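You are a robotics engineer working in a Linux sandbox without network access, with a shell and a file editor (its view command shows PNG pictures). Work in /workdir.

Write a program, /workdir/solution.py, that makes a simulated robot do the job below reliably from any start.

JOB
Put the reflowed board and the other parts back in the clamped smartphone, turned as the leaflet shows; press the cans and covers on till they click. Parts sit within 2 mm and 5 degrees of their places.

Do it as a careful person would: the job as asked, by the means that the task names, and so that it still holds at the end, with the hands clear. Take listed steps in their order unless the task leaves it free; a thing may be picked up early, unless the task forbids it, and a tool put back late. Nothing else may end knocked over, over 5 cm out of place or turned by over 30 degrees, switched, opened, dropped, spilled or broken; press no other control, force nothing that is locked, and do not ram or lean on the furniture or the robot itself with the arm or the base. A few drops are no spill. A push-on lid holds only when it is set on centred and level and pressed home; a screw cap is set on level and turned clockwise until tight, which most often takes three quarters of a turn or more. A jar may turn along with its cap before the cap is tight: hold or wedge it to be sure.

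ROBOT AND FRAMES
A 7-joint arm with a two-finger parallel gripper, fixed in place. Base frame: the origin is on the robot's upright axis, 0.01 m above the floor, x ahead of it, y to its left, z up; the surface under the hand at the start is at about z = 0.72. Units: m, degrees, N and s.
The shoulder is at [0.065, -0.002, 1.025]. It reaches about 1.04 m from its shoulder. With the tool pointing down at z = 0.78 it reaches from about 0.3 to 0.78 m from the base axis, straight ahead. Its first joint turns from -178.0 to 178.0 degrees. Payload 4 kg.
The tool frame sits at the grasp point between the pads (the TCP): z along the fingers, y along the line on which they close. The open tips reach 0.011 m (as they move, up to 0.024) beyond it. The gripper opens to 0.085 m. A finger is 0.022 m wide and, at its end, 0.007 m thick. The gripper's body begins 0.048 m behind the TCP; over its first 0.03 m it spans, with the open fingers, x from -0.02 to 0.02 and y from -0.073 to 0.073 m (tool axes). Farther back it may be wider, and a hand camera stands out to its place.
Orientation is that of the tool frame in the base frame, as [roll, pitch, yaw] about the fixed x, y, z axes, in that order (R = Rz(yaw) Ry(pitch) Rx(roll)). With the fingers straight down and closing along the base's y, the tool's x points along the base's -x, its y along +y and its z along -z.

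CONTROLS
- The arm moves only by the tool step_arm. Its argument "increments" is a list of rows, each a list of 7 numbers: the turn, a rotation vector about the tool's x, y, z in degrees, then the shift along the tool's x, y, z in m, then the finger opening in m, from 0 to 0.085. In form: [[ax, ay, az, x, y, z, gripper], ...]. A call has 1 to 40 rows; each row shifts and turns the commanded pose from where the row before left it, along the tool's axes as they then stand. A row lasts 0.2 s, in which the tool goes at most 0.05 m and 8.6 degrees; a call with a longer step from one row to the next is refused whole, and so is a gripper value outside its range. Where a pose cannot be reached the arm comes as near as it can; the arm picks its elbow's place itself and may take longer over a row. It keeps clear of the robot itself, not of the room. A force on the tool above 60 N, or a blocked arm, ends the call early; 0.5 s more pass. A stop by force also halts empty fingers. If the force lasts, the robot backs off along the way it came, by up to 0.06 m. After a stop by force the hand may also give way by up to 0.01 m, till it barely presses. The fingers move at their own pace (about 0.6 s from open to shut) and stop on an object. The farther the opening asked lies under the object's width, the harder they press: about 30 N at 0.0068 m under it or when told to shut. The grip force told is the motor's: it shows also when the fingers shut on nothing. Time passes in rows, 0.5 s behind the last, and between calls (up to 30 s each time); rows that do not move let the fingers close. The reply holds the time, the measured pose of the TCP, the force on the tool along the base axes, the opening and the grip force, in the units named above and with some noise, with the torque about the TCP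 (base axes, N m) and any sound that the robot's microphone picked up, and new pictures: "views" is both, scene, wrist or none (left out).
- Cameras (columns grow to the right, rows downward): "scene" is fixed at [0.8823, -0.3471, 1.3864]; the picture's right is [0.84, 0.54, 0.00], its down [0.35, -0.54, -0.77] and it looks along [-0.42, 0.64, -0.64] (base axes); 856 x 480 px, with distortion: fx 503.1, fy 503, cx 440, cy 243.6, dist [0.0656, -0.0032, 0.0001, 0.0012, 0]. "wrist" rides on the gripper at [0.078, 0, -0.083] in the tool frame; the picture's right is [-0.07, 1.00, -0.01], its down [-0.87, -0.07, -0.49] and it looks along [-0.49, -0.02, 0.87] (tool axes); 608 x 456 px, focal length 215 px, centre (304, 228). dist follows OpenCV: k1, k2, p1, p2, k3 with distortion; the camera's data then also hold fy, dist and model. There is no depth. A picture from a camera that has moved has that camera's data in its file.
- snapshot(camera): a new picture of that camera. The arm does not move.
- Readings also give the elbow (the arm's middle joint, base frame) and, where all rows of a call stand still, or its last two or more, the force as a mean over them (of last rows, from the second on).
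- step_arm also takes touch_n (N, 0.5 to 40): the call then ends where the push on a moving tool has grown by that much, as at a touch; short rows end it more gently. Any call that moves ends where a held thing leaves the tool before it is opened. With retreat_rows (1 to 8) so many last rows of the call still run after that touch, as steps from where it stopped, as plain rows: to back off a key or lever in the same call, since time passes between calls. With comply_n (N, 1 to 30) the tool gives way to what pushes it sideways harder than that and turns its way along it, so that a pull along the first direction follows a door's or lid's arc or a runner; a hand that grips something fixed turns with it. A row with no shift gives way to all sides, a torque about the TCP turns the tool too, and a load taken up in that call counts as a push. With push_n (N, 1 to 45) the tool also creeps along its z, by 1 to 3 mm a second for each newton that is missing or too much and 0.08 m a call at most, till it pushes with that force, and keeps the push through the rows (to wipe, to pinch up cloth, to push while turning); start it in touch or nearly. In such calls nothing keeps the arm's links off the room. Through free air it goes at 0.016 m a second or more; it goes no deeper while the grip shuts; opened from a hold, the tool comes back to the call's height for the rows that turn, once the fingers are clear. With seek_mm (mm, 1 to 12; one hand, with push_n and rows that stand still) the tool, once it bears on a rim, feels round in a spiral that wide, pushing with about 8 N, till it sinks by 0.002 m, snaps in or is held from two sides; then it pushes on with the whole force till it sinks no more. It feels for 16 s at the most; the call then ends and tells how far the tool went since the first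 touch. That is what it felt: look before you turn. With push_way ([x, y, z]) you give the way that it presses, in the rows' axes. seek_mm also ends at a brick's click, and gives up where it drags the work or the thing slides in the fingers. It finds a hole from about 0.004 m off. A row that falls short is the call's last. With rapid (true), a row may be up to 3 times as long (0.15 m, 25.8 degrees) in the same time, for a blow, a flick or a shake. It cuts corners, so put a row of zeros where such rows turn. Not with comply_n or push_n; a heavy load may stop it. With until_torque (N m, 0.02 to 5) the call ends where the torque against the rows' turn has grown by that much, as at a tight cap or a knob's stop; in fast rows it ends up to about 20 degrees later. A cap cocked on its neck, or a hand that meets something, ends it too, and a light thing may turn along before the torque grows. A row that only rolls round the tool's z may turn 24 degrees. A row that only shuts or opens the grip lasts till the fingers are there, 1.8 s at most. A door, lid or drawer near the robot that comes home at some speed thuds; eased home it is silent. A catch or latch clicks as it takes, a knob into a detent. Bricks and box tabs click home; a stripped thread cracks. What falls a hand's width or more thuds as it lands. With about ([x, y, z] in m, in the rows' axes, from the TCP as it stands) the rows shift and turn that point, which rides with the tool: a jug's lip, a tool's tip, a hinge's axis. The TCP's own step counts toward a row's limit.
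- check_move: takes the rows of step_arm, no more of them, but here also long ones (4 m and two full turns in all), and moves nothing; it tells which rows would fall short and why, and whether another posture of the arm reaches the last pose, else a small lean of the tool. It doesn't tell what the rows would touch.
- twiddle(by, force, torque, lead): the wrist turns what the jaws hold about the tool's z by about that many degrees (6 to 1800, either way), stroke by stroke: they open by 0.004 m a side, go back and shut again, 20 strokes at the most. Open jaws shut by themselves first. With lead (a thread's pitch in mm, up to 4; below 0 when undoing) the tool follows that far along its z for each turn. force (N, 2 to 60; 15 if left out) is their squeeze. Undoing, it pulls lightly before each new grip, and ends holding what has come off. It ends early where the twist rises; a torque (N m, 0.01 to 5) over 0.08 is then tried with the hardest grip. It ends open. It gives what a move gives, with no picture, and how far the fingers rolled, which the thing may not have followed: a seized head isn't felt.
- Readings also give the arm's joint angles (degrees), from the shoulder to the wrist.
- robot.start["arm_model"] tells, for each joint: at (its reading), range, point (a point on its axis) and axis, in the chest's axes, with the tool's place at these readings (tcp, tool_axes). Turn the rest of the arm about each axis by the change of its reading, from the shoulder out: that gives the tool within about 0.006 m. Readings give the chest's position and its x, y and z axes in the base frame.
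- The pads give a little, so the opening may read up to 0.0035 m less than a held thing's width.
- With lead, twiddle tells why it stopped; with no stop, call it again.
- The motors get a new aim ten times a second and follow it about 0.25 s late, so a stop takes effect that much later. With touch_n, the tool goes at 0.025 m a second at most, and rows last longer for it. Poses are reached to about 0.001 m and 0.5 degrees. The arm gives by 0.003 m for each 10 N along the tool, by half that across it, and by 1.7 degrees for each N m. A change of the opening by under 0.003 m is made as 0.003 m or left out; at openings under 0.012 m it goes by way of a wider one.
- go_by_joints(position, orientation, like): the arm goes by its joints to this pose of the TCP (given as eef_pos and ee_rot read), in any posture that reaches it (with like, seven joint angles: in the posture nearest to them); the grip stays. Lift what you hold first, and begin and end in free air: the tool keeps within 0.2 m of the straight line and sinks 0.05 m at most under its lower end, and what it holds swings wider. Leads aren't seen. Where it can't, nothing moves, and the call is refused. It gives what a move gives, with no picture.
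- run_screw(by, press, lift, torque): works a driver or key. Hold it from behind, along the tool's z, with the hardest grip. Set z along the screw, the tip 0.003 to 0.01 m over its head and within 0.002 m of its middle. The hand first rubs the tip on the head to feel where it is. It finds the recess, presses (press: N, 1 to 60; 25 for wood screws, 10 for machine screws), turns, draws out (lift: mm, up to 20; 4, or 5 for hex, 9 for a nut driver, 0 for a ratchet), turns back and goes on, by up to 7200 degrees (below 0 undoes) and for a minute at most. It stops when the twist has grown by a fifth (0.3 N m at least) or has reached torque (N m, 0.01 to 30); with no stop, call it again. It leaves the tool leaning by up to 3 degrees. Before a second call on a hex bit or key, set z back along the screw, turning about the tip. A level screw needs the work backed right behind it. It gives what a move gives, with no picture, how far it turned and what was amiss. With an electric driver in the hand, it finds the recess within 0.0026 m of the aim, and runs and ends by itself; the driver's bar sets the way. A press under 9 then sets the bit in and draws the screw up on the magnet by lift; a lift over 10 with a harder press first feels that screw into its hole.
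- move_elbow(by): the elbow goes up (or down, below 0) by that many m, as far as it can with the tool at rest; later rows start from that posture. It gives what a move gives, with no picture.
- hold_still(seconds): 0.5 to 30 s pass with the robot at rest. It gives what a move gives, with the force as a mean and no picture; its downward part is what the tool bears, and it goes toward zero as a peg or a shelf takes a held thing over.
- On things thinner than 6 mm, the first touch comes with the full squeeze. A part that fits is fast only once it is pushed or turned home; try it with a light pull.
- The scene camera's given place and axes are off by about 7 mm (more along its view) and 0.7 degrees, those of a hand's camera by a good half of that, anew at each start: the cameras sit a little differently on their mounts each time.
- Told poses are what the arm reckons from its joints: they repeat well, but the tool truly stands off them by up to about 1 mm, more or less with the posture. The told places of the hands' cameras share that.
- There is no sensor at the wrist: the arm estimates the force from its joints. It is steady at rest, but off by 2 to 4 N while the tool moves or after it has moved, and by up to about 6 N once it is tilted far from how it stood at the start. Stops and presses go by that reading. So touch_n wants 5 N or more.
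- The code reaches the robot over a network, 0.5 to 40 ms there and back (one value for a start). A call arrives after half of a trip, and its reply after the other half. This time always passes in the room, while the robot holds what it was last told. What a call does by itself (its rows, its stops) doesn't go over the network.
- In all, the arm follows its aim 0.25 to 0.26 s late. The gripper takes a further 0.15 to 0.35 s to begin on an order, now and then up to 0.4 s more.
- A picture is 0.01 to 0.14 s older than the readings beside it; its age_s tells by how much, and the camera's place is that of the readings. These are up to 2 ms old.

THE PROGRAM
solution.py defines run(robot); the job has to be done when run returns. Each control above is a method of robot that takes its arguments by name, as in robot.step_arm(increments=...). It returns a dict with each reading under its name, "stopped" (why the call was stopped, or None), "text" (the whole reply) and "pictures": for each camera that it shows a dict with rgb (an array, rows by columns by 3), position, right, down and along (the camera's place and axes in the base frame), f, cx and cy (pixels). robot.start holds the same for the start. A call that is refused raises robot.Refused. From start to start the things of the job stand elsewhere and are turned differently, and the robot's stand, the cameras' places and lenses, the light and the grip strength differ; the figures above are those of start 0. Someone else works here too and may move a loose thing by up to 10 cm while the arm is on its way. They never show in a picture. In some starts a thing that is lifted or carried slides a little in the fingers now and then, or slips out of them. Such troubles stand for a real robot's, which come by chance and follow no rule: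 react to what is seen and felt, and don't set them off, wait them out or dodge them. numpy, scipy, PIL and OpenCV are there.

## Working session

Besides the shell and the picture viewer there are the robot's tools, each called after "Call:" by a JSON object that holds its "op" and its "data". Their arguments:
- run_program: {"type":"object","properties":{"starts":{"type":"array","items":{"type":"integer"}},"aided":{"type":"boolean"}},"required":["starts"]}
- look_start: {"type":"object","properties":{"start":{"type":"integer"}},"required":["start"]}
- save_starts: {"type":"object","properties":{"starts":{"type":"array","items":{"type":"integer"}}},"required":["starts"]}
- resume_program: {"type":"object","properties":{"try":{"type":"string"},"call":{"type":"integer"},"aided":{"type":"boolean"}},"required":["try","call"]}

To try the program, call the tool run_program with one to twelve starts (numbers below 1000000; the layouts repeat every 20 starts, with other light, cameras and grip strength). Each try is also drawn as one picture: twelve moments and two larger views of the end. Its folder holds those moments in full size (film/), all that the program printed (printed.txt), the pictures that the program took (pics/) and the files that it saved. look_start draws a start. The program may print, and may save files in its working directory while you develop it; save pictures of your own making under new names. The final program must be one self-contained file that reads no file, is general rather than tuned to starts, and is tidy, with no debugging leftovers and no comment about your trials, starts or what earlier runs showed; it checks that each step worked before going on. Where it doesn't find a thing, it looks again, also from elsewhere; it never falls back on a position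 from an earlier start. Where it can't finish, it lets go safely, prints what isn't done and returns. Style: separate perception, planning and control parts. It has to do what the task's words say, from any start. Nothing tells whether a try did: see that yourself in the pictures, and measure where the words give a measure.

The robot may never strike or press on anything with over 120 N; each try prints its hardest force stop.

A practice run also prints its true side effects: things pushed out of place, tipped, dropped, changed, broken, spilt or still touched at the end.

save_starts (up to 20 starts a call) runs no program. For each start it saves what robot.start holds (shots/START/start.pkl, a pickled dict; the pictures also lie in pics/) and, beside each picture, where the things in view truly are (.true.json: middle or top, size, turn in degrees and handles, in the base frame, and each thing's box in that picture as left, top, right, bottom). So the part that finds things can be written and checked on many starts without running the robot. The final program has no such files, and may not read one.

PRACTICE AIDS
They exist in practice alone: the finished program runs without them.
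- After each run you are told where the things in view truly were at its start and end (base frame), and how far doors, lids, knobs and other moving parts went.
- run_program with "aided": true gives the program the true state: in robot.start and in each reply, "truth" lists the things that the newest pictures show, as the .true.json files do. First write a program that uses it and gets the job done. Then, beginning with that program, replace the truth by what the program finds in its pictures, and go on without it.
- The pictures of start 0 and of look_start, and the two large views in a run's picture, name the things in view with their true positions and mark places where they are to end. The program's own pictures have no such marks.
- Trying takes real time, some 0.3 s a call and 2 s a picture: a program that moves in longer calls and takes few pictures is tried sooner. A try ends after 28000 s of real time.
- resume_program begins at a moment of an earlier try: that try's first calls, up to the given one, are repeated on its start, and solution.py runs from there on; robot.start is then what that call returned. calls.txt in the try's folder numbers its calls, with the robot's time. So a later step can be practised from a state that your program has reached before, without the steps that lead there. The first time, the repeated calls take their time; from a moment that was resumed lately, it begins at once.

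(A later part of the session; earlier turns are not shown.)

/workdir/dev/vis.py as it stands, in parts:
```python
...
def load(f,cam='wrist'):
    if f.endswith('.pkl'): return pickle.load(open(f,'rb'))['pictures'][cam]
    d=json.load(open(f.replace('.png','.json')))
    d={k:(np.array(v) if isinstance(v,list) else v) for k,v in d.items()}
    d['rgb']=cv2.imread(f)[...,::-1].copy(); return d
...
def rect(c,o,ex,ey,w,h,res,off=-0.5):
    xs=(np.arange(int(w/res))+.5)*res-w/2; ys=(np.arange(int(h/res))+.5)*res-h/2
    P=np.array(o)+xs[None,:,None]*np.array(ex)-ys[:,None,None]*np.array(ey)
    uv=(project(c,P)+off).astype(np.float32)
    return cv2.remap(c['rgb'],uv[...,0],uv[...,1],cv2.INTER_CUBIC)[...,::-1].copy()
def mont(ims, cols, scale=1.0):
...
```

View /workdir/tmp/a.png

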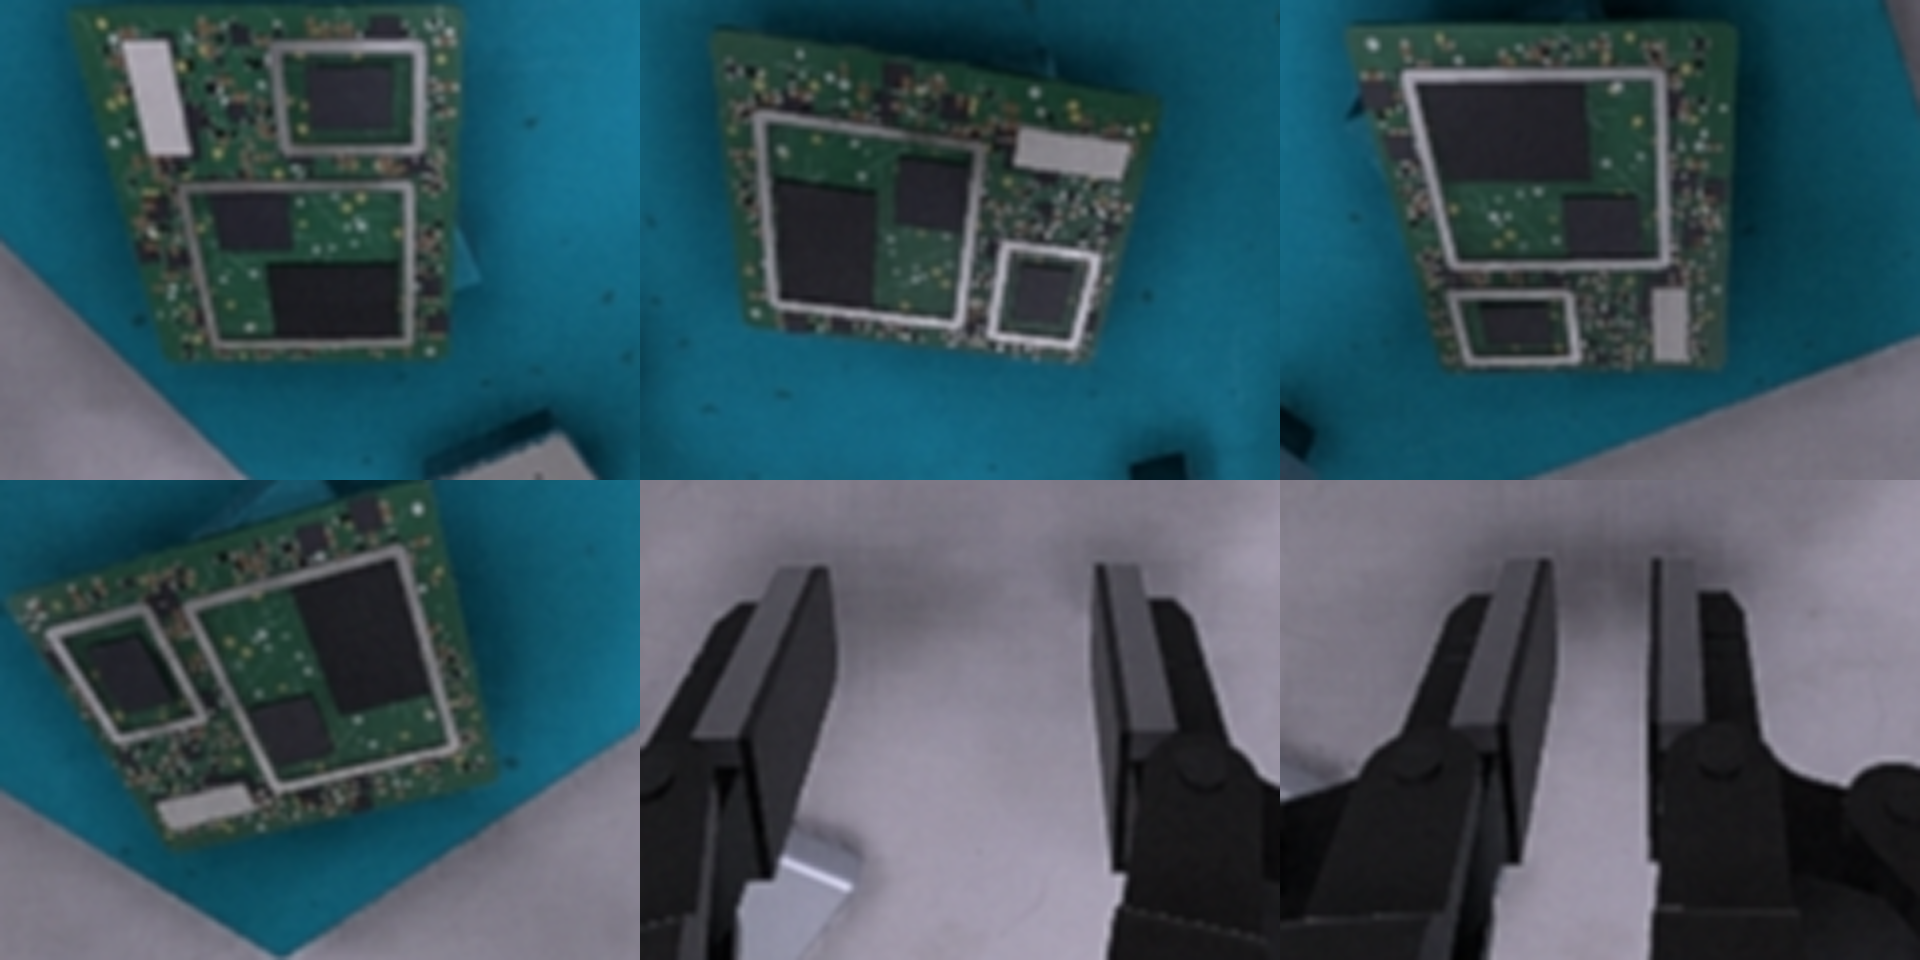

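```bash
cd /workdir; cat > dev/base.py <<'E'
import numpy as np, cv2, pickle, time
from scipy.spatial.transform import Rotation as Rot
np.set_printoptions(suppress=True,precision=2,linewidth=200)
def Rz(d): return Rot.from_euler('z',d,degrees=True).as_matrix()
def Ry(d): return Rot.from_euler('y',d,degrees=True).as_matrix()
def Rx(d): return Rot.from_euler('x',d,degrees=True).as_matrix()
def rv(R): return np.degrees(Rot.from_matrix(R).as_rotvec())
def rot(v): return Rot.from_rotvec(np.radians(v)).as_matrix()
DOWN=np.diag([-1.,1,-1])
def down(yaw=0): return Rz(yaw)@DOWN
def azim(p): return np.degrees(np.arctan2(p[1],p[0]-60))
class Arm:
    """millimetres"""
    def __init__(s,robot):
        s.r=robot; s.truth={}; s.take(robot.start); s.cp=s.p.copy(); s.cR=s.R.copy(); s.g=min(85,robot.start['finger_gap']*1000); s.n=1
    def take(s,o):
        s.o=o; s.p=np.array(o['eef_pos'],float)*1000; s.R=Rot.from_euler('xyz',o['ee_rot'],degrees=True).as_matrix(); s.q=np.array(o['joint angles']); s.F=np.array(o['force'])
        for t in o.get('truth') or []: s.truth[t['name']]=t
        return o
    def rows(s,p0,R0,p,R,g,step=40,ang=8):
        v=rv(R0.T@R)
        n=max(1,int(np.ceil(np.linalg.norm(p-p0)/step-1e-6)),int(np.ceil(np.linalg.norm(v)/ang)))
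        out=[];Rc=R0
        for i in range(n):
            out.append([*(v/n),*(Rc.T@(p-p0)/n/1000),g/1000]); Rc=Rc@rot(v/n)
        return [[float(x) for x in r] for r in out]
    def go(s,p=None,R=None,g=None,step=40,free=True,ang=8,**kw):
        p=s.cp.copy() if p is None else np.array(p,float)
        if R is None: R=s.cR
        if g is not None: s.g=g
        rows=s.rows(s.cp,s.cR,p,R,s.g,step,ang)
        o=s.take(s.r.step_arm(increments=rows,**kw))
        far=np.linalg.norm(p-s.cp)>50
        s.cp=p;s.cR=R
        bad=np.linalg.norm(s.p-p)>4 or np.linalg.norm(rv(R.T@s.R))>2
        if o['stopped'] or (bad and free):
            print('go',p,'err',s.p-p,rv(s.R@R.T),'F',o['force'],o['stopped'],o['text'].split('\n')[-1] if not o['stopped'] else '')
            s.cp=s.p.copy(); s.cR=s.R.copy(); s.n=1
        elif free:
            if far: s.n=min(s.n,3)
            s.n+=1; al=max(1/s.n,0.1)
            s.cp=s.cp+al*(s.p-s.cp); s.cR=s.cR@rot(al*rv(s.cR.T@s.R))
        return o
    def roll(s,yaw,at):
        cur=azim(s.p)+s.q[6]-180
        now=np.degrees(np.arctan2(-s.cR[0,1],s.cR[1,1])); now=cur+(now-cur+180)%360-180
        yaw=azim(at)+(yaw-azim(at))%360-360
        if abs(yaw-now)>1: s.go(R=s.cR@Rz(-(yaw-now)/2),ang=22); s.go(R=s.cR@Rz(-(yaw-now)/2),ang=22)
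    def snap(s,name,cam='wrist'):
        o=s.take(s.r.step_arm(increments=[[0,0,0,0,0,0,s.g/1000]],views=cam))
        pickle.dump(dict(o),open(f'{name}.pkl','wb')); return o
    def joints(s,p,yaw):
        az=azim(p); R=down(yaw)
        o=s.take(s.r.go_by_joints(position=[float(x)/1000 for x in p],orientation=Rot.from_matrix(R).as_euler('xyz',degrees=True).tolist(),like=[az,30,0,90,0,60,(yaw-az)%360-180]))
        s.cp=np.array(p,float); s.cR=R; s.n=3; print('joints',s.q,s.p-s.cp,o['time'])
E
cat dev/base.py > solution.py; cat >> solution.py <<'E'
def run(robot):
    a=Arm(robot)
    T=lambda n: np.array(a.truth[n]['centre'])*1000
    P=(T('port board')+T('card tray'))/2; az=azim(P)
    a.joints([*P[:2],920],az-40)
    a.roll(az-180,P); print(a.q,a.o['time']); a.snap('over')
    P=(T('reflowed main board')+T('board cover'))/2
    a.go([*P[:2],810],down(az-180)); print(a.q)
    rng=np.random.default_rng(0); log=[]
    c0=a.cp.copy(); R0=a.cR.copy()
    def mv(tag,p,**kw):
        a.go(p,free=False,**kw); log.append([tag,*(p-c0),*(a.p-p),*rv(a.R@R0.T),*a.F,*a.q])
    for i in range(30): mv(0,c0+np.r_[rng.uniform(-1,1,2),0])
    for i in range(30): mv(1,c0+np.r_[rng.uniform(-3,3,2),0],step=0.4)
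    for i in range(8): mv(2,c0+[0,0,3]); mv(3,c0)
    for i in range(16): mv(4,c0+[0.1*i,0,3]); mv(5,c0+[0.1*i,0,0])
    for i in range(30): mv(6,c0+[0,0,-0.5*i])
    np.save('log.npy',np.array(log))
    for n in ['reflowed main board','large shield can','small shield can','selfie camera','macro camera','wide camera','main camera','loudspeaker','earpiece','coin motor','audio jack','lower cover','port board','card tray','board cover','phone battery','back cover']:
        if n not in a.truth: print('no',n); continue
        P=T(n); az=azim(P)
        for k,(dy,tilt,ah) in enumerate([(-35,35,25),(-90,35,30),(-90,20,75)]):
            yaw=az+dy
            if k==0:
                a.go([*a.cp[:2],815],down(np.degrees(np.arctan2(-a.cR[0,1],a.cR[1,1])))); a.roll(yaw,P); a.go([*P[:2],815],down(yaw))
            a.go(P-down(yaw)[:,0]*ah+[0,0,38 if n in('card tray','board cover','phone battery','reflowed main board','main camera','loudspeaker','port board','back cover') else 27],down(yaw)@Ry(-tilt))
            a.snap(n.replace(' ','_')+str(k))
E
```

```text
(no output)
```

Call:
{"op": "run_program", "data": {"starts": [11], "aided": true}}

```text
start 11: the program ran to its end; ended at 343 s after 313 calls; force stops 0; side effects: none; picture: runs/007_start11/film.png
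truly, at the start (base frame, m): reflowed main board middle [0.411, 0.389, 0.736], turned -78.0 degrees; main camera middle [0.352, 0.358, 0.738], turned -100.0 degrees; wide camera middle [0.34, 0.41, 0.737], turned -42.0 degrees; macro camera middle [0.267, 0.453, 0.737], turned 95.0 degrees; earpiece middle [0.256, 0.501, 0.736], turned -69.0 degrees; coin motor middle [0.324, 0.463, 0.736], turned 122.0 degrees; audio jack middle [0.28, 0.398, 0.737], turned 9.0 degrees; loudspeaker middle [0.289, 0.345, 0.737], turned -62.0 degrees; port board middle [0.224, 0.336, 0.737], turned 100.0 degrees; phone battery middle [0.665, 0.164, 0.737], turned 105.0 degrees; card tray middle [0.507, 0.054, 0.735], turned -58.0 degrees; large shield can middle [0.392, 0.452, 0.734], turned 106.0 degrees; small shield can middle [0.377, 0.516, 0.734], turned 17.0 degrees; board cover middle [0.579, 0.103, 0.734], turned 124.0 degrees; lower cover middle [0.201, 0.424, 0.734], turned -74.0 degrees; back cover middle [0.539, -0.063, 0.73], turned -40.0 degrees
truly, at the end (base frame, m): reflowed main board middle [0.411, 0.389, 0.736], turned -78.0 degrees; main camera middle [0.352, 0.358, 0.738], turned -100.0 degrees; wide camera middle [0.34, 0.41, 0.737], turned -42.0 degrees; loudspeaker middle [0.289, 0.345, 0.737], turned -62.0 degrees; port board middle [0.224, 0.336, 0.737], turned 100.0 degrees; phone battery middle [0.665, 0.164, 0.737], turned 105.0 degrees; card tray middle [0.507, 0.054, 0.735], turned -58.0 degrees; large shield can middle [0.392, 0.452, 0.734], turned 106.0 degrees; small shield can middle [0.377, 0.516, 0.734], turned 17.0 degrees; lower cover middle [0.201, 0.424, 0.734], turned -74.0 degrees; back cover middle [0.539, -0.063, 0.73], turned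 -40.0 degrees; blue parts board middle [0.629, 0.063, 0.728], turned -55.0 degrees; display box middle [0.917, -0.217, 0.678], turned -49.0 degrees; display box middle [0.917, -0.217, 0.64], turned -54.0 degrees
joints [ 20.3  17.4 -14.9 112.4   5.3  51.  134.5] [ 0.  -0.5 -0.2] 2.7
[ 82.1  27.8  69.8 114.5 -31.   59.2  34.8] 5.6
[ 60.4  51.1  53.7  95.2 -46.9  58.8  41.8]
```

```bash
cd /workdir; python3 - <<'E'
import numpy as np
np.set_printoptions(suppress=True,precision=2,linewidth=200)
L=np.load('runs/007_start11/log.npy')
for t in range(7):
    m=L[L[:,0]==t]; print(t,m[:,4:10].mean(0),m[:,4:10].std(0))
print(L[L[:,0]==3][:,1:7]); print(L[L[:,0]==5][:,1:7]); print(L[L[:,0]==6][:,3:20])
E
```

```text
0 [ 0.13 -0.17  0.17 -0.07 -0.17  0.11] [0.31 0.3  0.16 0.01 0.02 0.  ]
1 [ 0.6  -0.64  0.2  -0.07 -0.17  0.11] [0.59 0.94 0.19 0.   0.   0.  ]
2 [-0.12 -2.71  0.26 -0.06 -0.19  0.11] [0.1  0.26 0.11 0.02 0.04 0.  ]
3 [-0.05 -2.7   0.02 -0.07 -0.17  0.11] [0.15 0.24 0.32 0.   0.   0.  ]
4 [ 0.04 -2.97  0.34 -0.06 -0.19  0.11] [0.29 0.24 0.17 0.02 0.04 0.  ]
5 [ 0.   -2.87 -0.01 -0.07 -0.17  0.11] [0.34 0.21 0.24 0.   0.   0.  ]
6 [ 0.27 -3.07  0.38 -0.07 -0.17  0.11] [0.11 0.12 0.32 0.   0.   0.  ]
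[[ 0.    0.    0.   -0.1  -2.75  0.07]
 [ 0.    0.    0.   -0.2  -3.05 -0.03]
 [ 0.    0.    0.    0.3  -2.65 -0.33]
 [ 0.    0.    0.    0.   -2.75  0.07]
 [ 0.    0.    0.   -0.1  -3.05  0.27]
 [ 0.    0.    0.   -0.1  -2.35 -0.33]
 [ 0.    0.    0.   -0.2  -2.45 -0.23]
 [ 0.    0.    0.    0.   -2.55  0.67]]
[[ 0.    0.    0.   -0.4  -2.75 -0.13]
 [ 0.1   0.    0.   -0.2  -2.75  0.07]
 [ 0.2   0.    0.   -0.4  -2.55 -0.62]
 [ 0.3   0.    0.    0.   -3.15 -0.03]
 [ 0.4   0.    0.   -0.3  -3.05  0.17]
 [ 0.5   0.    0.   -0.4  -3.35  0.17]
 [ 0.6   0.    0.    0.2  -2.65  0.17]
 [ 0.7   0.    0.    0.2  -2.85  0.07]
 [ 0.8   0.    0.    0.   -2.85 -0.03]
 [ 0.9   0.    0.   -0.2  -2.75  0.27]
 [ 1.    0.    0.   -0.1  -2.75 -0.03]
 [ 1.1   0.    0.   -0.3  -2.55 -0.13]
 [ 1.2   0.    0.    0.7  -2.95  0.38]
 [ 1.3   0.    0.    0.4  -3.05  0.07]
 [ 1.4   0.    0.    0.4  -3.05 -0.13]
 [ 1.5   0.    0.    0.4  -2.85 -0.43]]
[[  0.     0.4   -3.05   0.17  -0.07  -0.17   0.11  -0.7    0.3   -0.3   60.2   50.8   53.6   95.5  -46.8   58.5   42.1 ]
 [ -0.5    0.4   -3.05   0.57  -0.07  -0.17   0.11  -0.7    0.2   -0.3   60.2   50.8   53.6   95.5  -46.8   58.5   42.1 ]
 [ -1.     0.3   -3.05  -0.13  -0.07  -0.17   0.11   0.2    0.1    0.6   60.1   50.9   53.5   95.6  -46.9   58.4   42.1 ]
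 [ -1.5    0.4   -3.05   0.47  -0.07  -0.17   0.11   0.2    0.     0.6   60.1   50.9   53.5   95.6  -46.9   58.4   42.1 ]
 [ -2.     0.4   -3.15   0.17  -0.07  -0.17   0.11   0.4    0.4    0.8   60.1   51.    53.4   95.6  -47.    58.3   42.1 ]
 [ -2.5    0.4   -3.25   0.67  -0.07  -0.17   0.11   0.4    0.5    0.9   60.1   51.    53.4   95.6  -47.    58.3   42.1 ]
 [ -3.     0.3   -3.15  -0.13  -0.07  -0.17   0.11  -0.7    0.1    1.6   60.1   51.1   53.3   95.6  -47.    58.1   42.2 ]
 [ -3.5    0.3   -3.25   0.37  -0.07  -0.17   0.11  -0.7    0.1    1.6   60.1   51.1   53.3   95.7  -47.    58.1   42.2 ]
 [ -4.     0.2   -3.05   0.17  -0.07  -0.17   0.11  -0.3    0.6    1.6   60.    51.1   53.2   95.7  -47.1   58.    42.2 ]
 [ -4.5    0.2   -3.05   0.67  -0.07  -0.17   0.11  -0.3    0.6    1.6   60.    51.1   53.2   95.7  -47.1   58.    42.2 ]
 [ -5.     0.4   -3.15   0.17  -0.07  -0.17   0.11  -0.5   -0.6    0.9   60.    51.2   53.1   95.7  -47.2   57.9   42.3 ]
 [ -5.5    0.4   -3.05   0.67  -0.07  -0.17   0.11  -0.5   -0.6    0.9   60.    51.2   53.1   95.7  -47.2   57.9   42.3 ]
 [ -6.     0.3   -2.95  -0.23  -0.07  -0.17   0.11  -1.3   -0.4    1.4   59.9   51.3   53.    95.8  -47.3   57.8   42.3 ]
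 [ -6.5    0.3   -2.95   0.27  -0.07  -0.17   0.11  -1.3   -0.4    1.4   59.9   51.3   53.    95.8  -47.3   57.8   42.3 ]
 [ -7.     0.4   -2.85   0.17  -0.07  -0.17   0.11  -0.9    0.2    1.4   59.9   51.4   52.9   95.8  -47.3   57.7   42.4 ]
 [ -7.5    0.4   -2.85   0.77  -0.07  -0.17   0.11  -0.9    0.2    1.4   59.9   51.4   53.    95.8  -47.3   57.7   42.4 ]
 [ -8.     0.2   -3.25   0.17  -0.07  -0.17   0.11  -0.5   -0.1    1.2   59.9   51.5   52.9   95.8  -47.4   57.6   42.4 ]
 [ -8.5    0.2   -3.25   0.77  -0.07  -0.17   0.11  -0.4   -0.1    1.2   59.9   51.5   52.9   95.8  -47.4   57.6   42.4 ]
 [ -9.     0.2   -3.15   0.17  -0.07  -0.17   0.11  -0.8   -0.7    1.    59.8   51.5   52.8   95.9  -47.5   57.5   42.5 ]
 [ -9.5    0.2   -3.15   0.77  -0.07  -0.17   0.11  -0.8   -0.7    1.    59.8   51.5   52.8   95.9  -47.5   57.5   42.5 ]
 [-10.     0.2   -2.95   0.08  -0.07  -0.17   0.11  -0.8   -1.3    1.    59.8   51.6   52.7   95.9  -47.6   57.3   42.5 ]
 [-10.5    0.2   -2.95   0.67  -0.07  -0.17   0.11  -0.8   -1.3    1.    59.8   51.6   52.7   95.9  -47.6   57.3   42.5 ]
 [-11.     0.2   -3.15  -0.03  -0.07  -0.17   0.11  -0.9   -0.2    1.2   59.7   51.7   52.6   95.9  -47.6   57.2   42.6 ]
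 [-11.5    0.2   -3.05   0.58  -0.07  -0.17   0.11  -0.9   -0.2    1.2   59.7   51.7   52.6   95.9  -47.6   57.2   42.6 ]
 [-12.     0.1   -2.95   0.27  -0.07  -0.17   0.11  -0.6   -0.5    1.2   59.7   51.8   52.5   96.   -47.7   57.1   42.6 ]
 [-12.5    0.2   -2.85   0.88  -0.07  -0.17   0.11  -0.6   -0.5    1.2   59.7   51.8   52.5   96.   -47.7   57.1   42.6 ]
 [-13.     0.3   -3.05   0.17  -0.07  -0.17   0.11   0.5   -0.2    0.4   59.6   51.9   52.4   96.   -47.8   57.    42.7 ]
 [-13.5    0.3   -2.95   0.77  -0.07  -0.17   0.11   0.5   -0.3    0.3   59.6   51.9   52.4   96.   -47.8   57.    42.7 ]
 [-14.     0.    -3.25   0.27  -0.07  -0.17   0.11  -0.4    0.2    0.8   59.6   51.9   52.3   96.   -47.9   56.9   42.7 ]
 [-14.5    0.1   -3.15   0.88  -0.07  -0.17   0.11  -0.4    0.2    0.8   59.6   51.9   52.3   96.   -47.9   56.9   42.7 ]]
```

```bash
cd /workdir
python3 - <<'E'
import sys; sys.path.insert(0,'dev')
from vis import *
def crop(n,k,size):
    d=pickle.load(open(f"runs/007_start11/{n.replace(' ','_')}{k}.pkl",'rb')); c=d['pictures']['wrist']
    P=np.array(TR[n]['centre']); v=P-c['position']; v/=np.linalg.norm(v)
    ex=np.cross(v,[0,0,1]); ex/=np.linalg.norm(ex); ey=np.cross(ex,v)
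    im=rect(c,P,ex,ey,size,size*.75,size/320.01)
    return (255*(im/255.)**0.65).astype(np.uint8)
import glob
TR={}
for f in glob.glob('runs/007_start11/*.pkl'):
    for t in pickle.load(open(f,'rb'))['truth']: TR[t['name']]=t
for t in TR.values(): print(t['name'],t['size'],t['foot_top_z'])
L=[('selfie camera',.025),('macro camera',.025),('wide camera',.028),('main camera',.03),('loudspeaker',.035),('earpiece',.028),('coin motor',.025),('audio jack',.028),('port board',.04),('small shield can',.035)]
cv2.imwrite('tmp/a.png',mont([crop(n,k,s) for n,s in L for k in range(3)],6))
L=[('reflowed main board',.06),('large shield can',.045),('lower cover',.05),('card tray',.045),('board cover',.07),('phone battery',.1)]
cv2.imwrite('tmp/b.png',mont([crop(n,k,s) for n,s in L for k in range(2)],4,1.5))
cv2.imwrite('tmp/c.png',mont([(255*(load(f'runs/007_start11/back_cover{k}.pkl')['rgb'][:330,:,::-1]/255.)**.65).astype(np.uint8)[::-1,::-1] for k in range(2)],2,1.6))
E
```

```text
reflowed main board [0.044, 0.037, 0.003] [0.734, 0.738]
main camera [0.014, 0.014, 0.007] [0.734, 0.741]
wide camera [0.011, 0.011, 0.006] [0.734, 0.74]
loudspeaker [0.016, 0.017, 0.004] [0.734, 0.739]
port board [0.022, 0.017, 0.004] [0.734, 0.739]
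phone battery [0.059, 0.068, 0.005] [0.734, 0.739]
card tray [0.03, 0.019, 0.003] [0.734, 0.737]
large shield can [0.025, 0.027, 0.002] [0.733, 0.735]
small shield can [0.013, 0.017, 0.002] [0.733, 0.735]
board cover [0.048, 0.04, 0.003] [0.732, 0.735]
lower cover [0.036, 0.021, 0.003] [0.732, 0.735]
back cover [0.07, 0.148, 0.008] [0.721, 0.739]
blue parts board [0.222, 0.286, 0.014] [0.721, 0.734]
leaflet [0.413, 0.19, 0.261] [0.721, 0.982]
macro camera [0.009, 0.009, 0.006] [0.734, 0.74]
selfie camera [0.007, 0.007, 0.004] [0.734, 0.739]
earpiece [0.014, 0.007, 0.004] [0.734, 0.738]
coin motor [0.01, 0.01, 0.004] [0.734, 0.738]
audio jack [0.007, 0.015, 0.004] [0.734, 0.739]
display box [0.174, 0.094, 0.038] [0.621, 0.659]Traceback (most recent call last):
  File "<stdin>", line 13, in <module>
KeyError: 'size'
```

View /workdir/tmp/a.png

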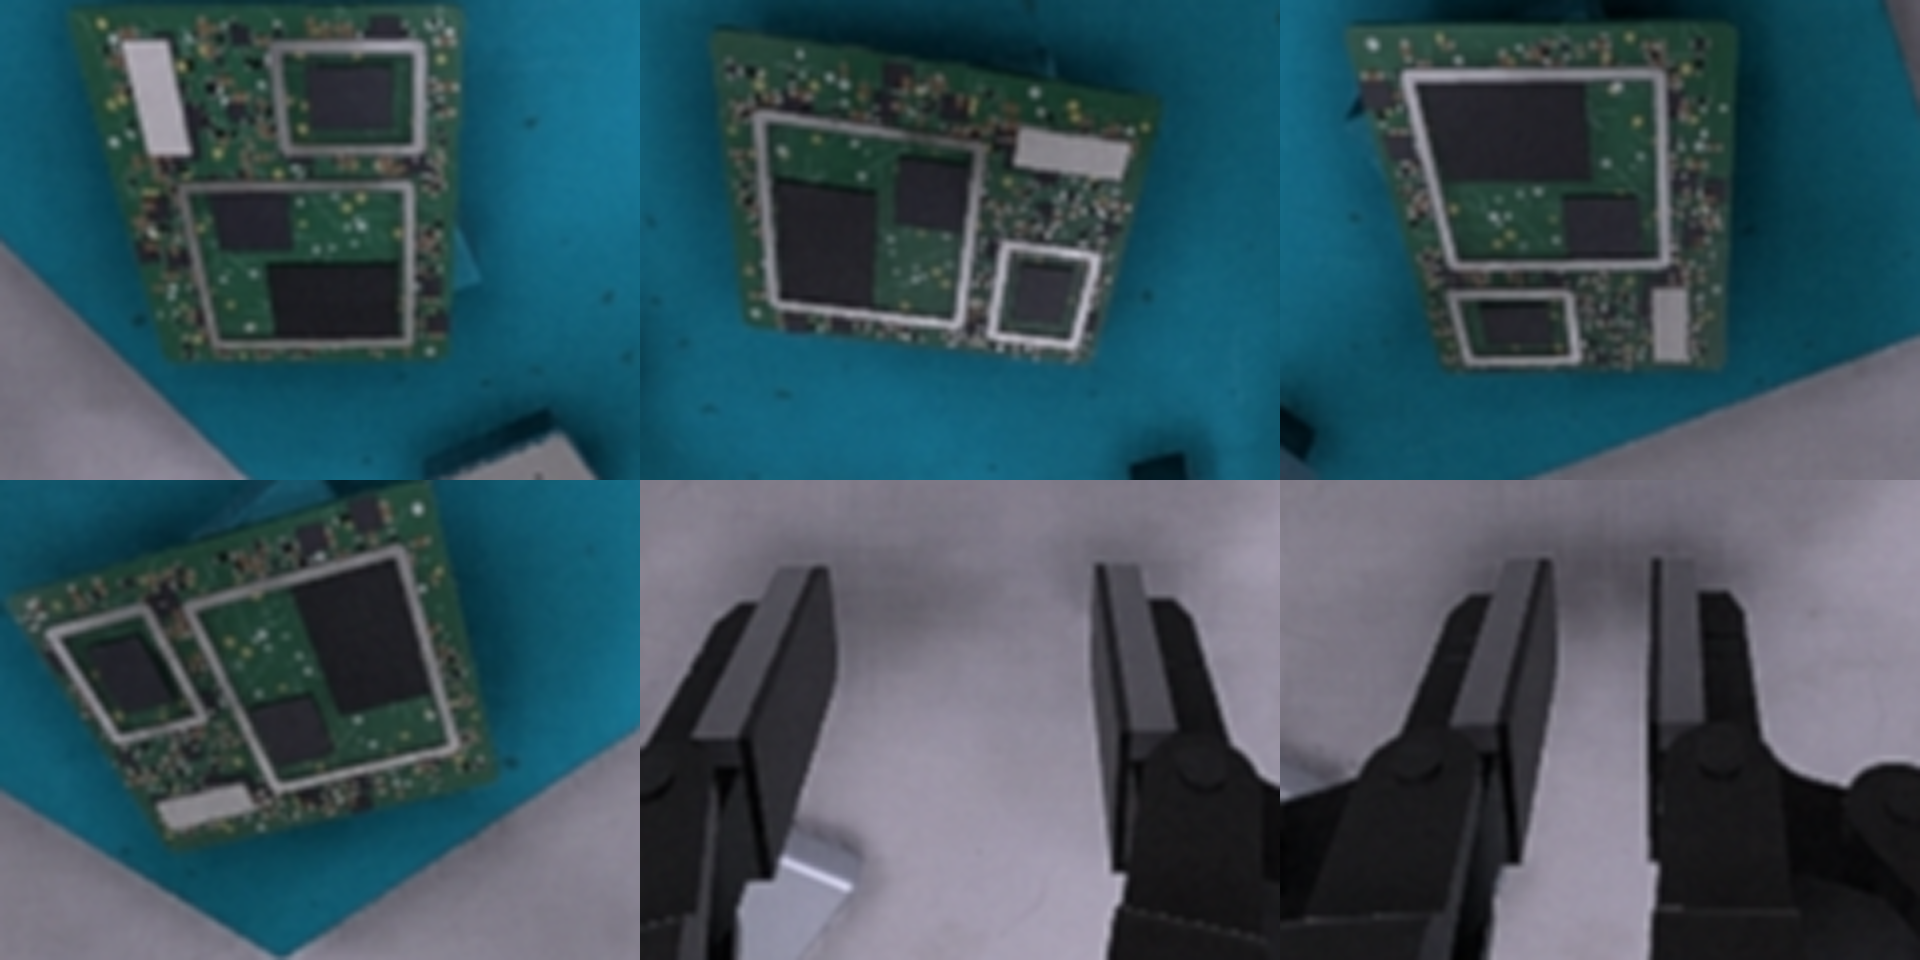

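View /workdir/tmp/b.png

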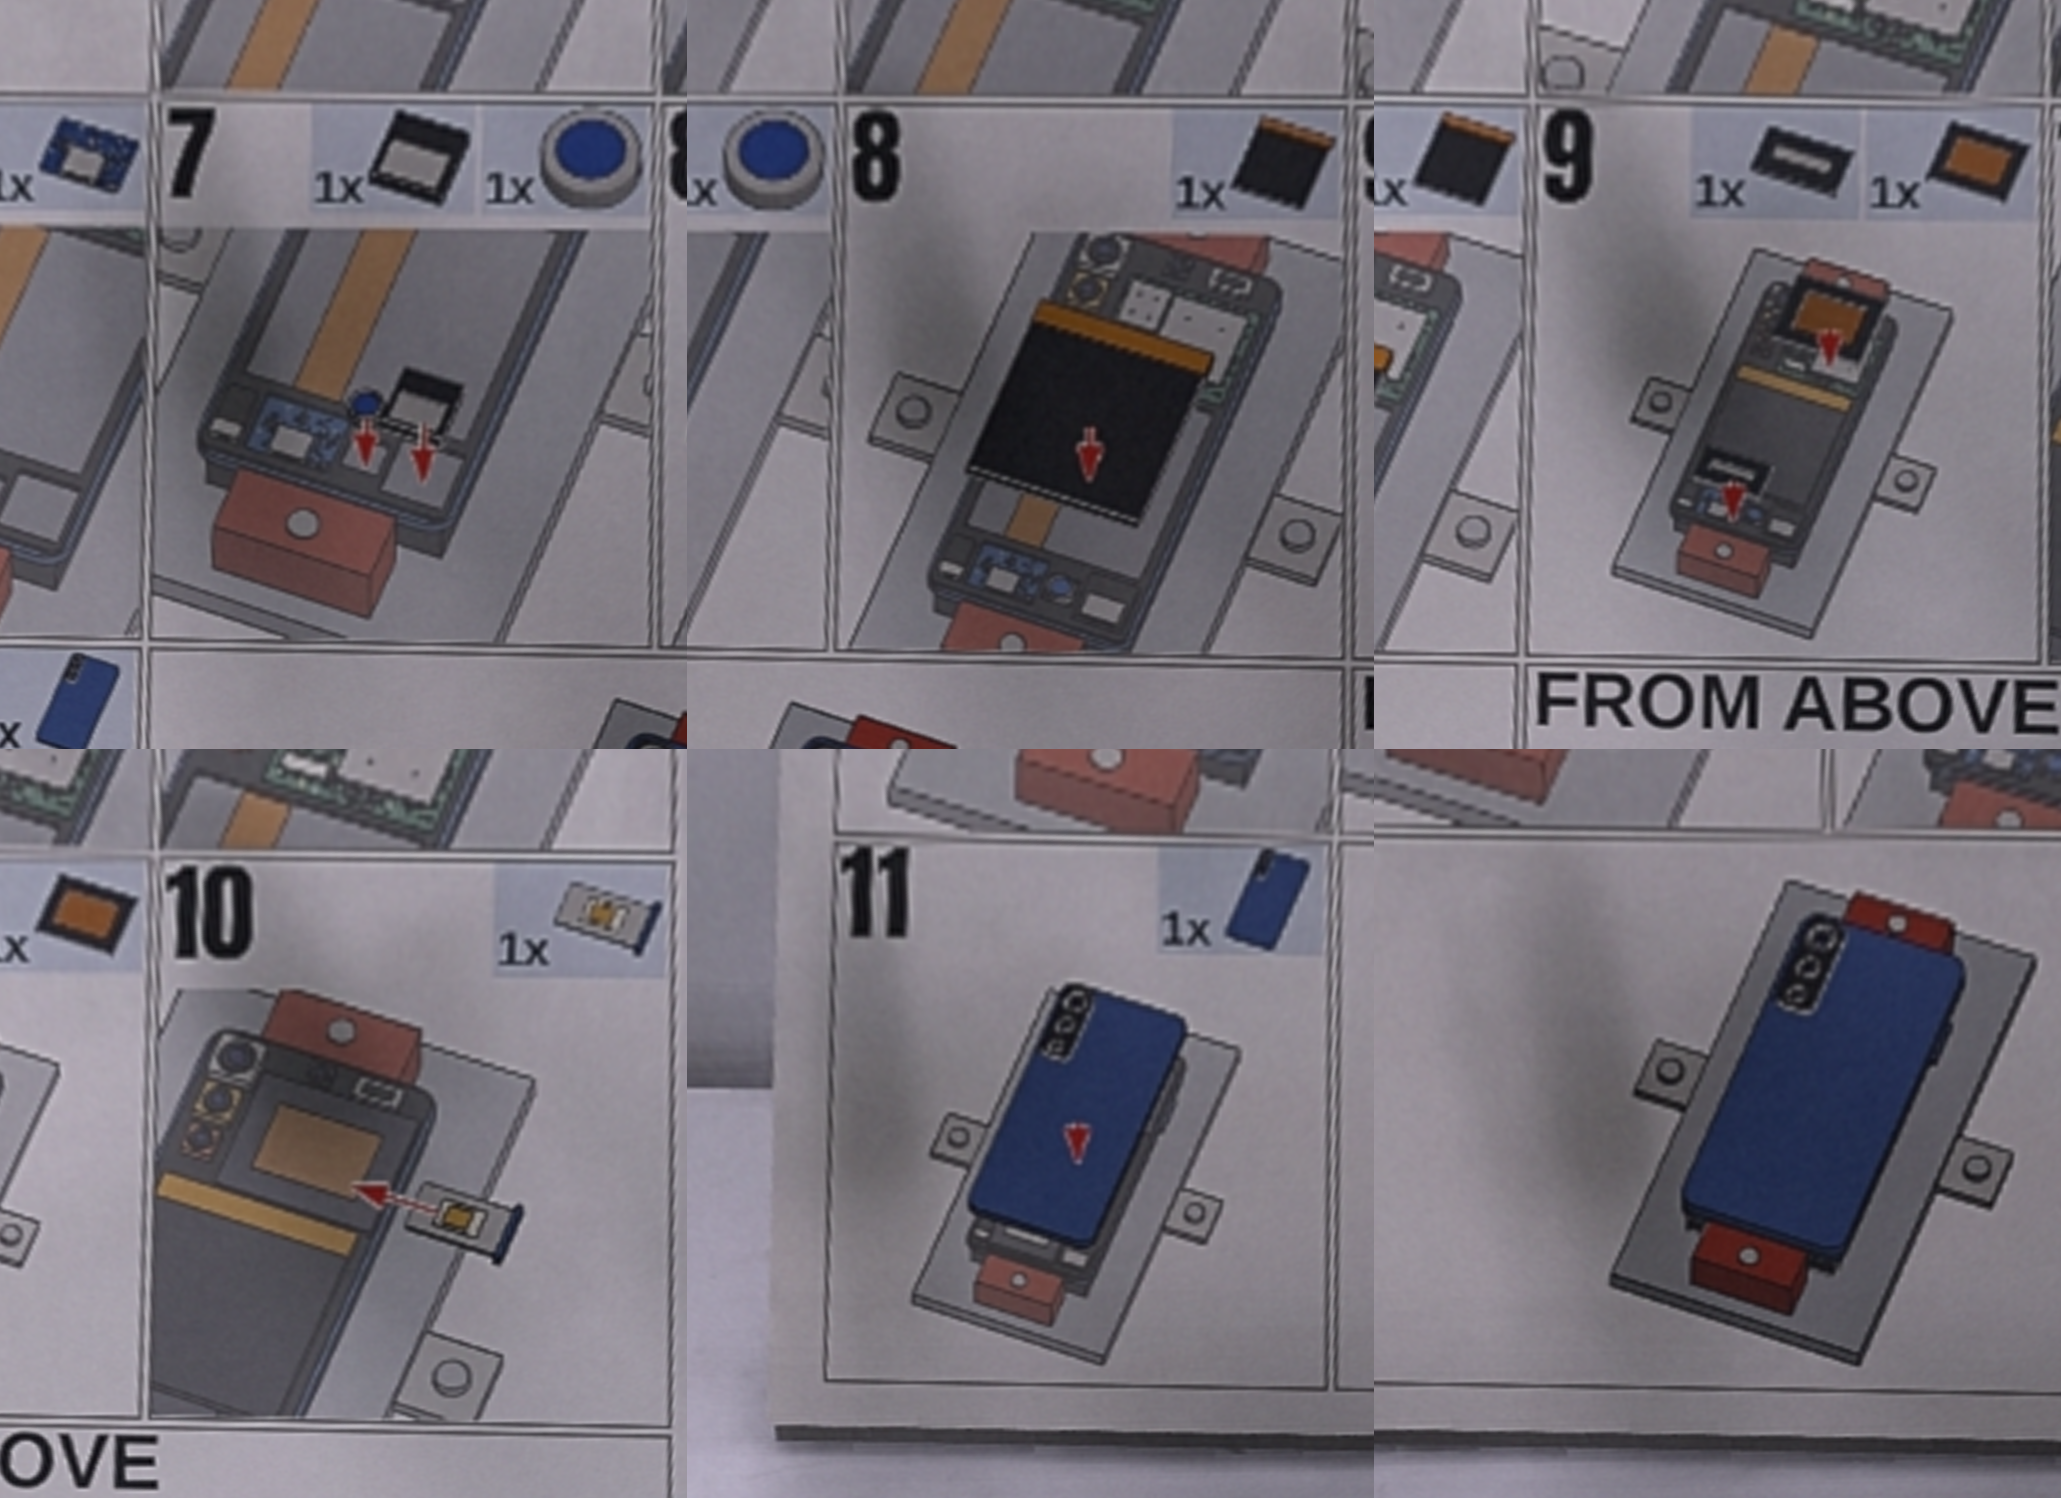

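View /workdir/tmp/c.png

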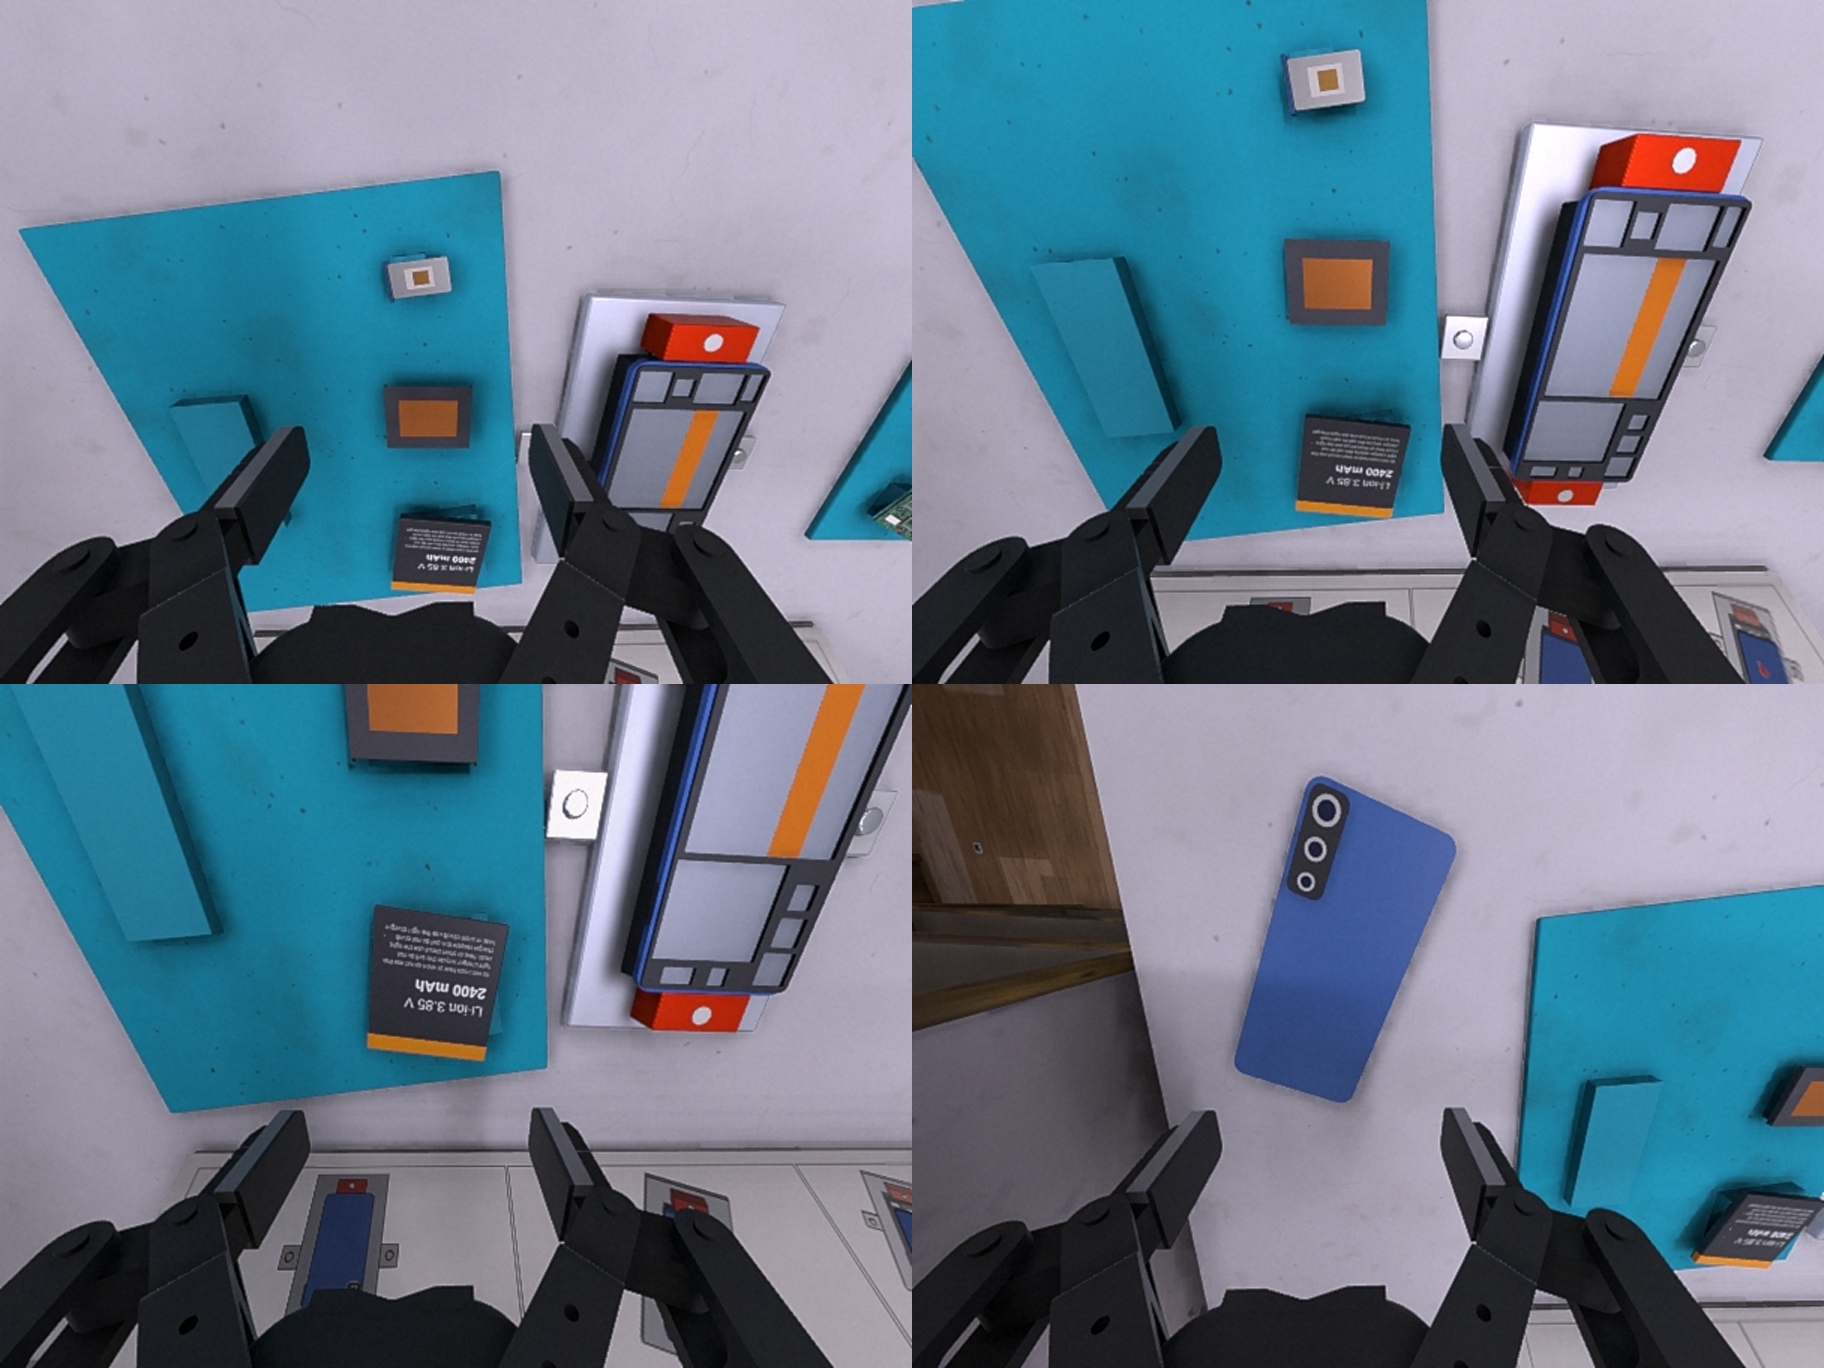

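```bash
cd /workdir; rm tmp/[abc].png; python3 - <<'E'
import sys; sys.path.insert(0,'dev')
from vis import *
def crop(n,k,size):
    d=pickle.load(open(f"runs/007_start11/{n.replace(' ','_')}{k}.pkl",'rb')); c=d['pictures']['wrist']
    P=np.array(TR[n]['centre']); v=P-c['position']; v/=np.linalg.norm(v)
    ex=np.cross(v,[0,0,1]); ex/=np.linalg.norm(ex); ey=np.cross(ex,v)
    im=rect(c,P,ex,ey,size,size*.75,size/320.01)
    return (255*(im/255.)**0.65).astype(np.uint8)
import glob
TR={}
for f in glob.glob('runs/007_start11/*.pkl'):
    for t in pickle.load(open(f,'rb'))['truth']: TR[t['name']]=t
for t in TR.values():
    if 'size' not in t: print(t)
L=[('selfie camera',.025),('macro camera',.025),('wide camera',.028),('main camera',.03),('loudspeaker',.035),('earpiece',.028),('coin motor',.025),('audio jack',.028),('port board',.04),('small shield can',.035)]
cv2.imwrite('tmp/side_a.png',mont([crop(n,k,s) for n,s in L for k in range(3)],6))
L=[('reflowed main board',.06),('large shield can',.045),('lower cover',.05),('card tray',.045),('board cover',.07),('phone battery',.1)]
cv2.imwrite('tmp/side_b.png',mont([crop(n,k,s) for n,s in L for k in range(2)],4,1.5))
cv2.imwrite('tmp/side_c.png',mont([(255*(load(f'runs/007_start11/back_cover{k}.pkl')['rgb'][:330,:,::-1]/255.)**.65).astype(np.uint8)[::-1,::-1] for k in range(2)],2,1.6))
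E
```

```text
{'name': 'screen cloth', 'centre': [0.951, -0.199, 0.929], 'corners': [[0.942, -0.336, 0.929], [1.09, -0.204, 0.929], [0.958, -0.056, 0.929], [0.811, -0.187, 0.929]], 'top_z': 0.929, 'own_corners': [[0.958, -0.056, 0.929], [0.811, -0.187, 0.929], [0.942, -0.336, 0.929], [1.09, -0.204, 0.929]], 'lies_open': 1.0}
```

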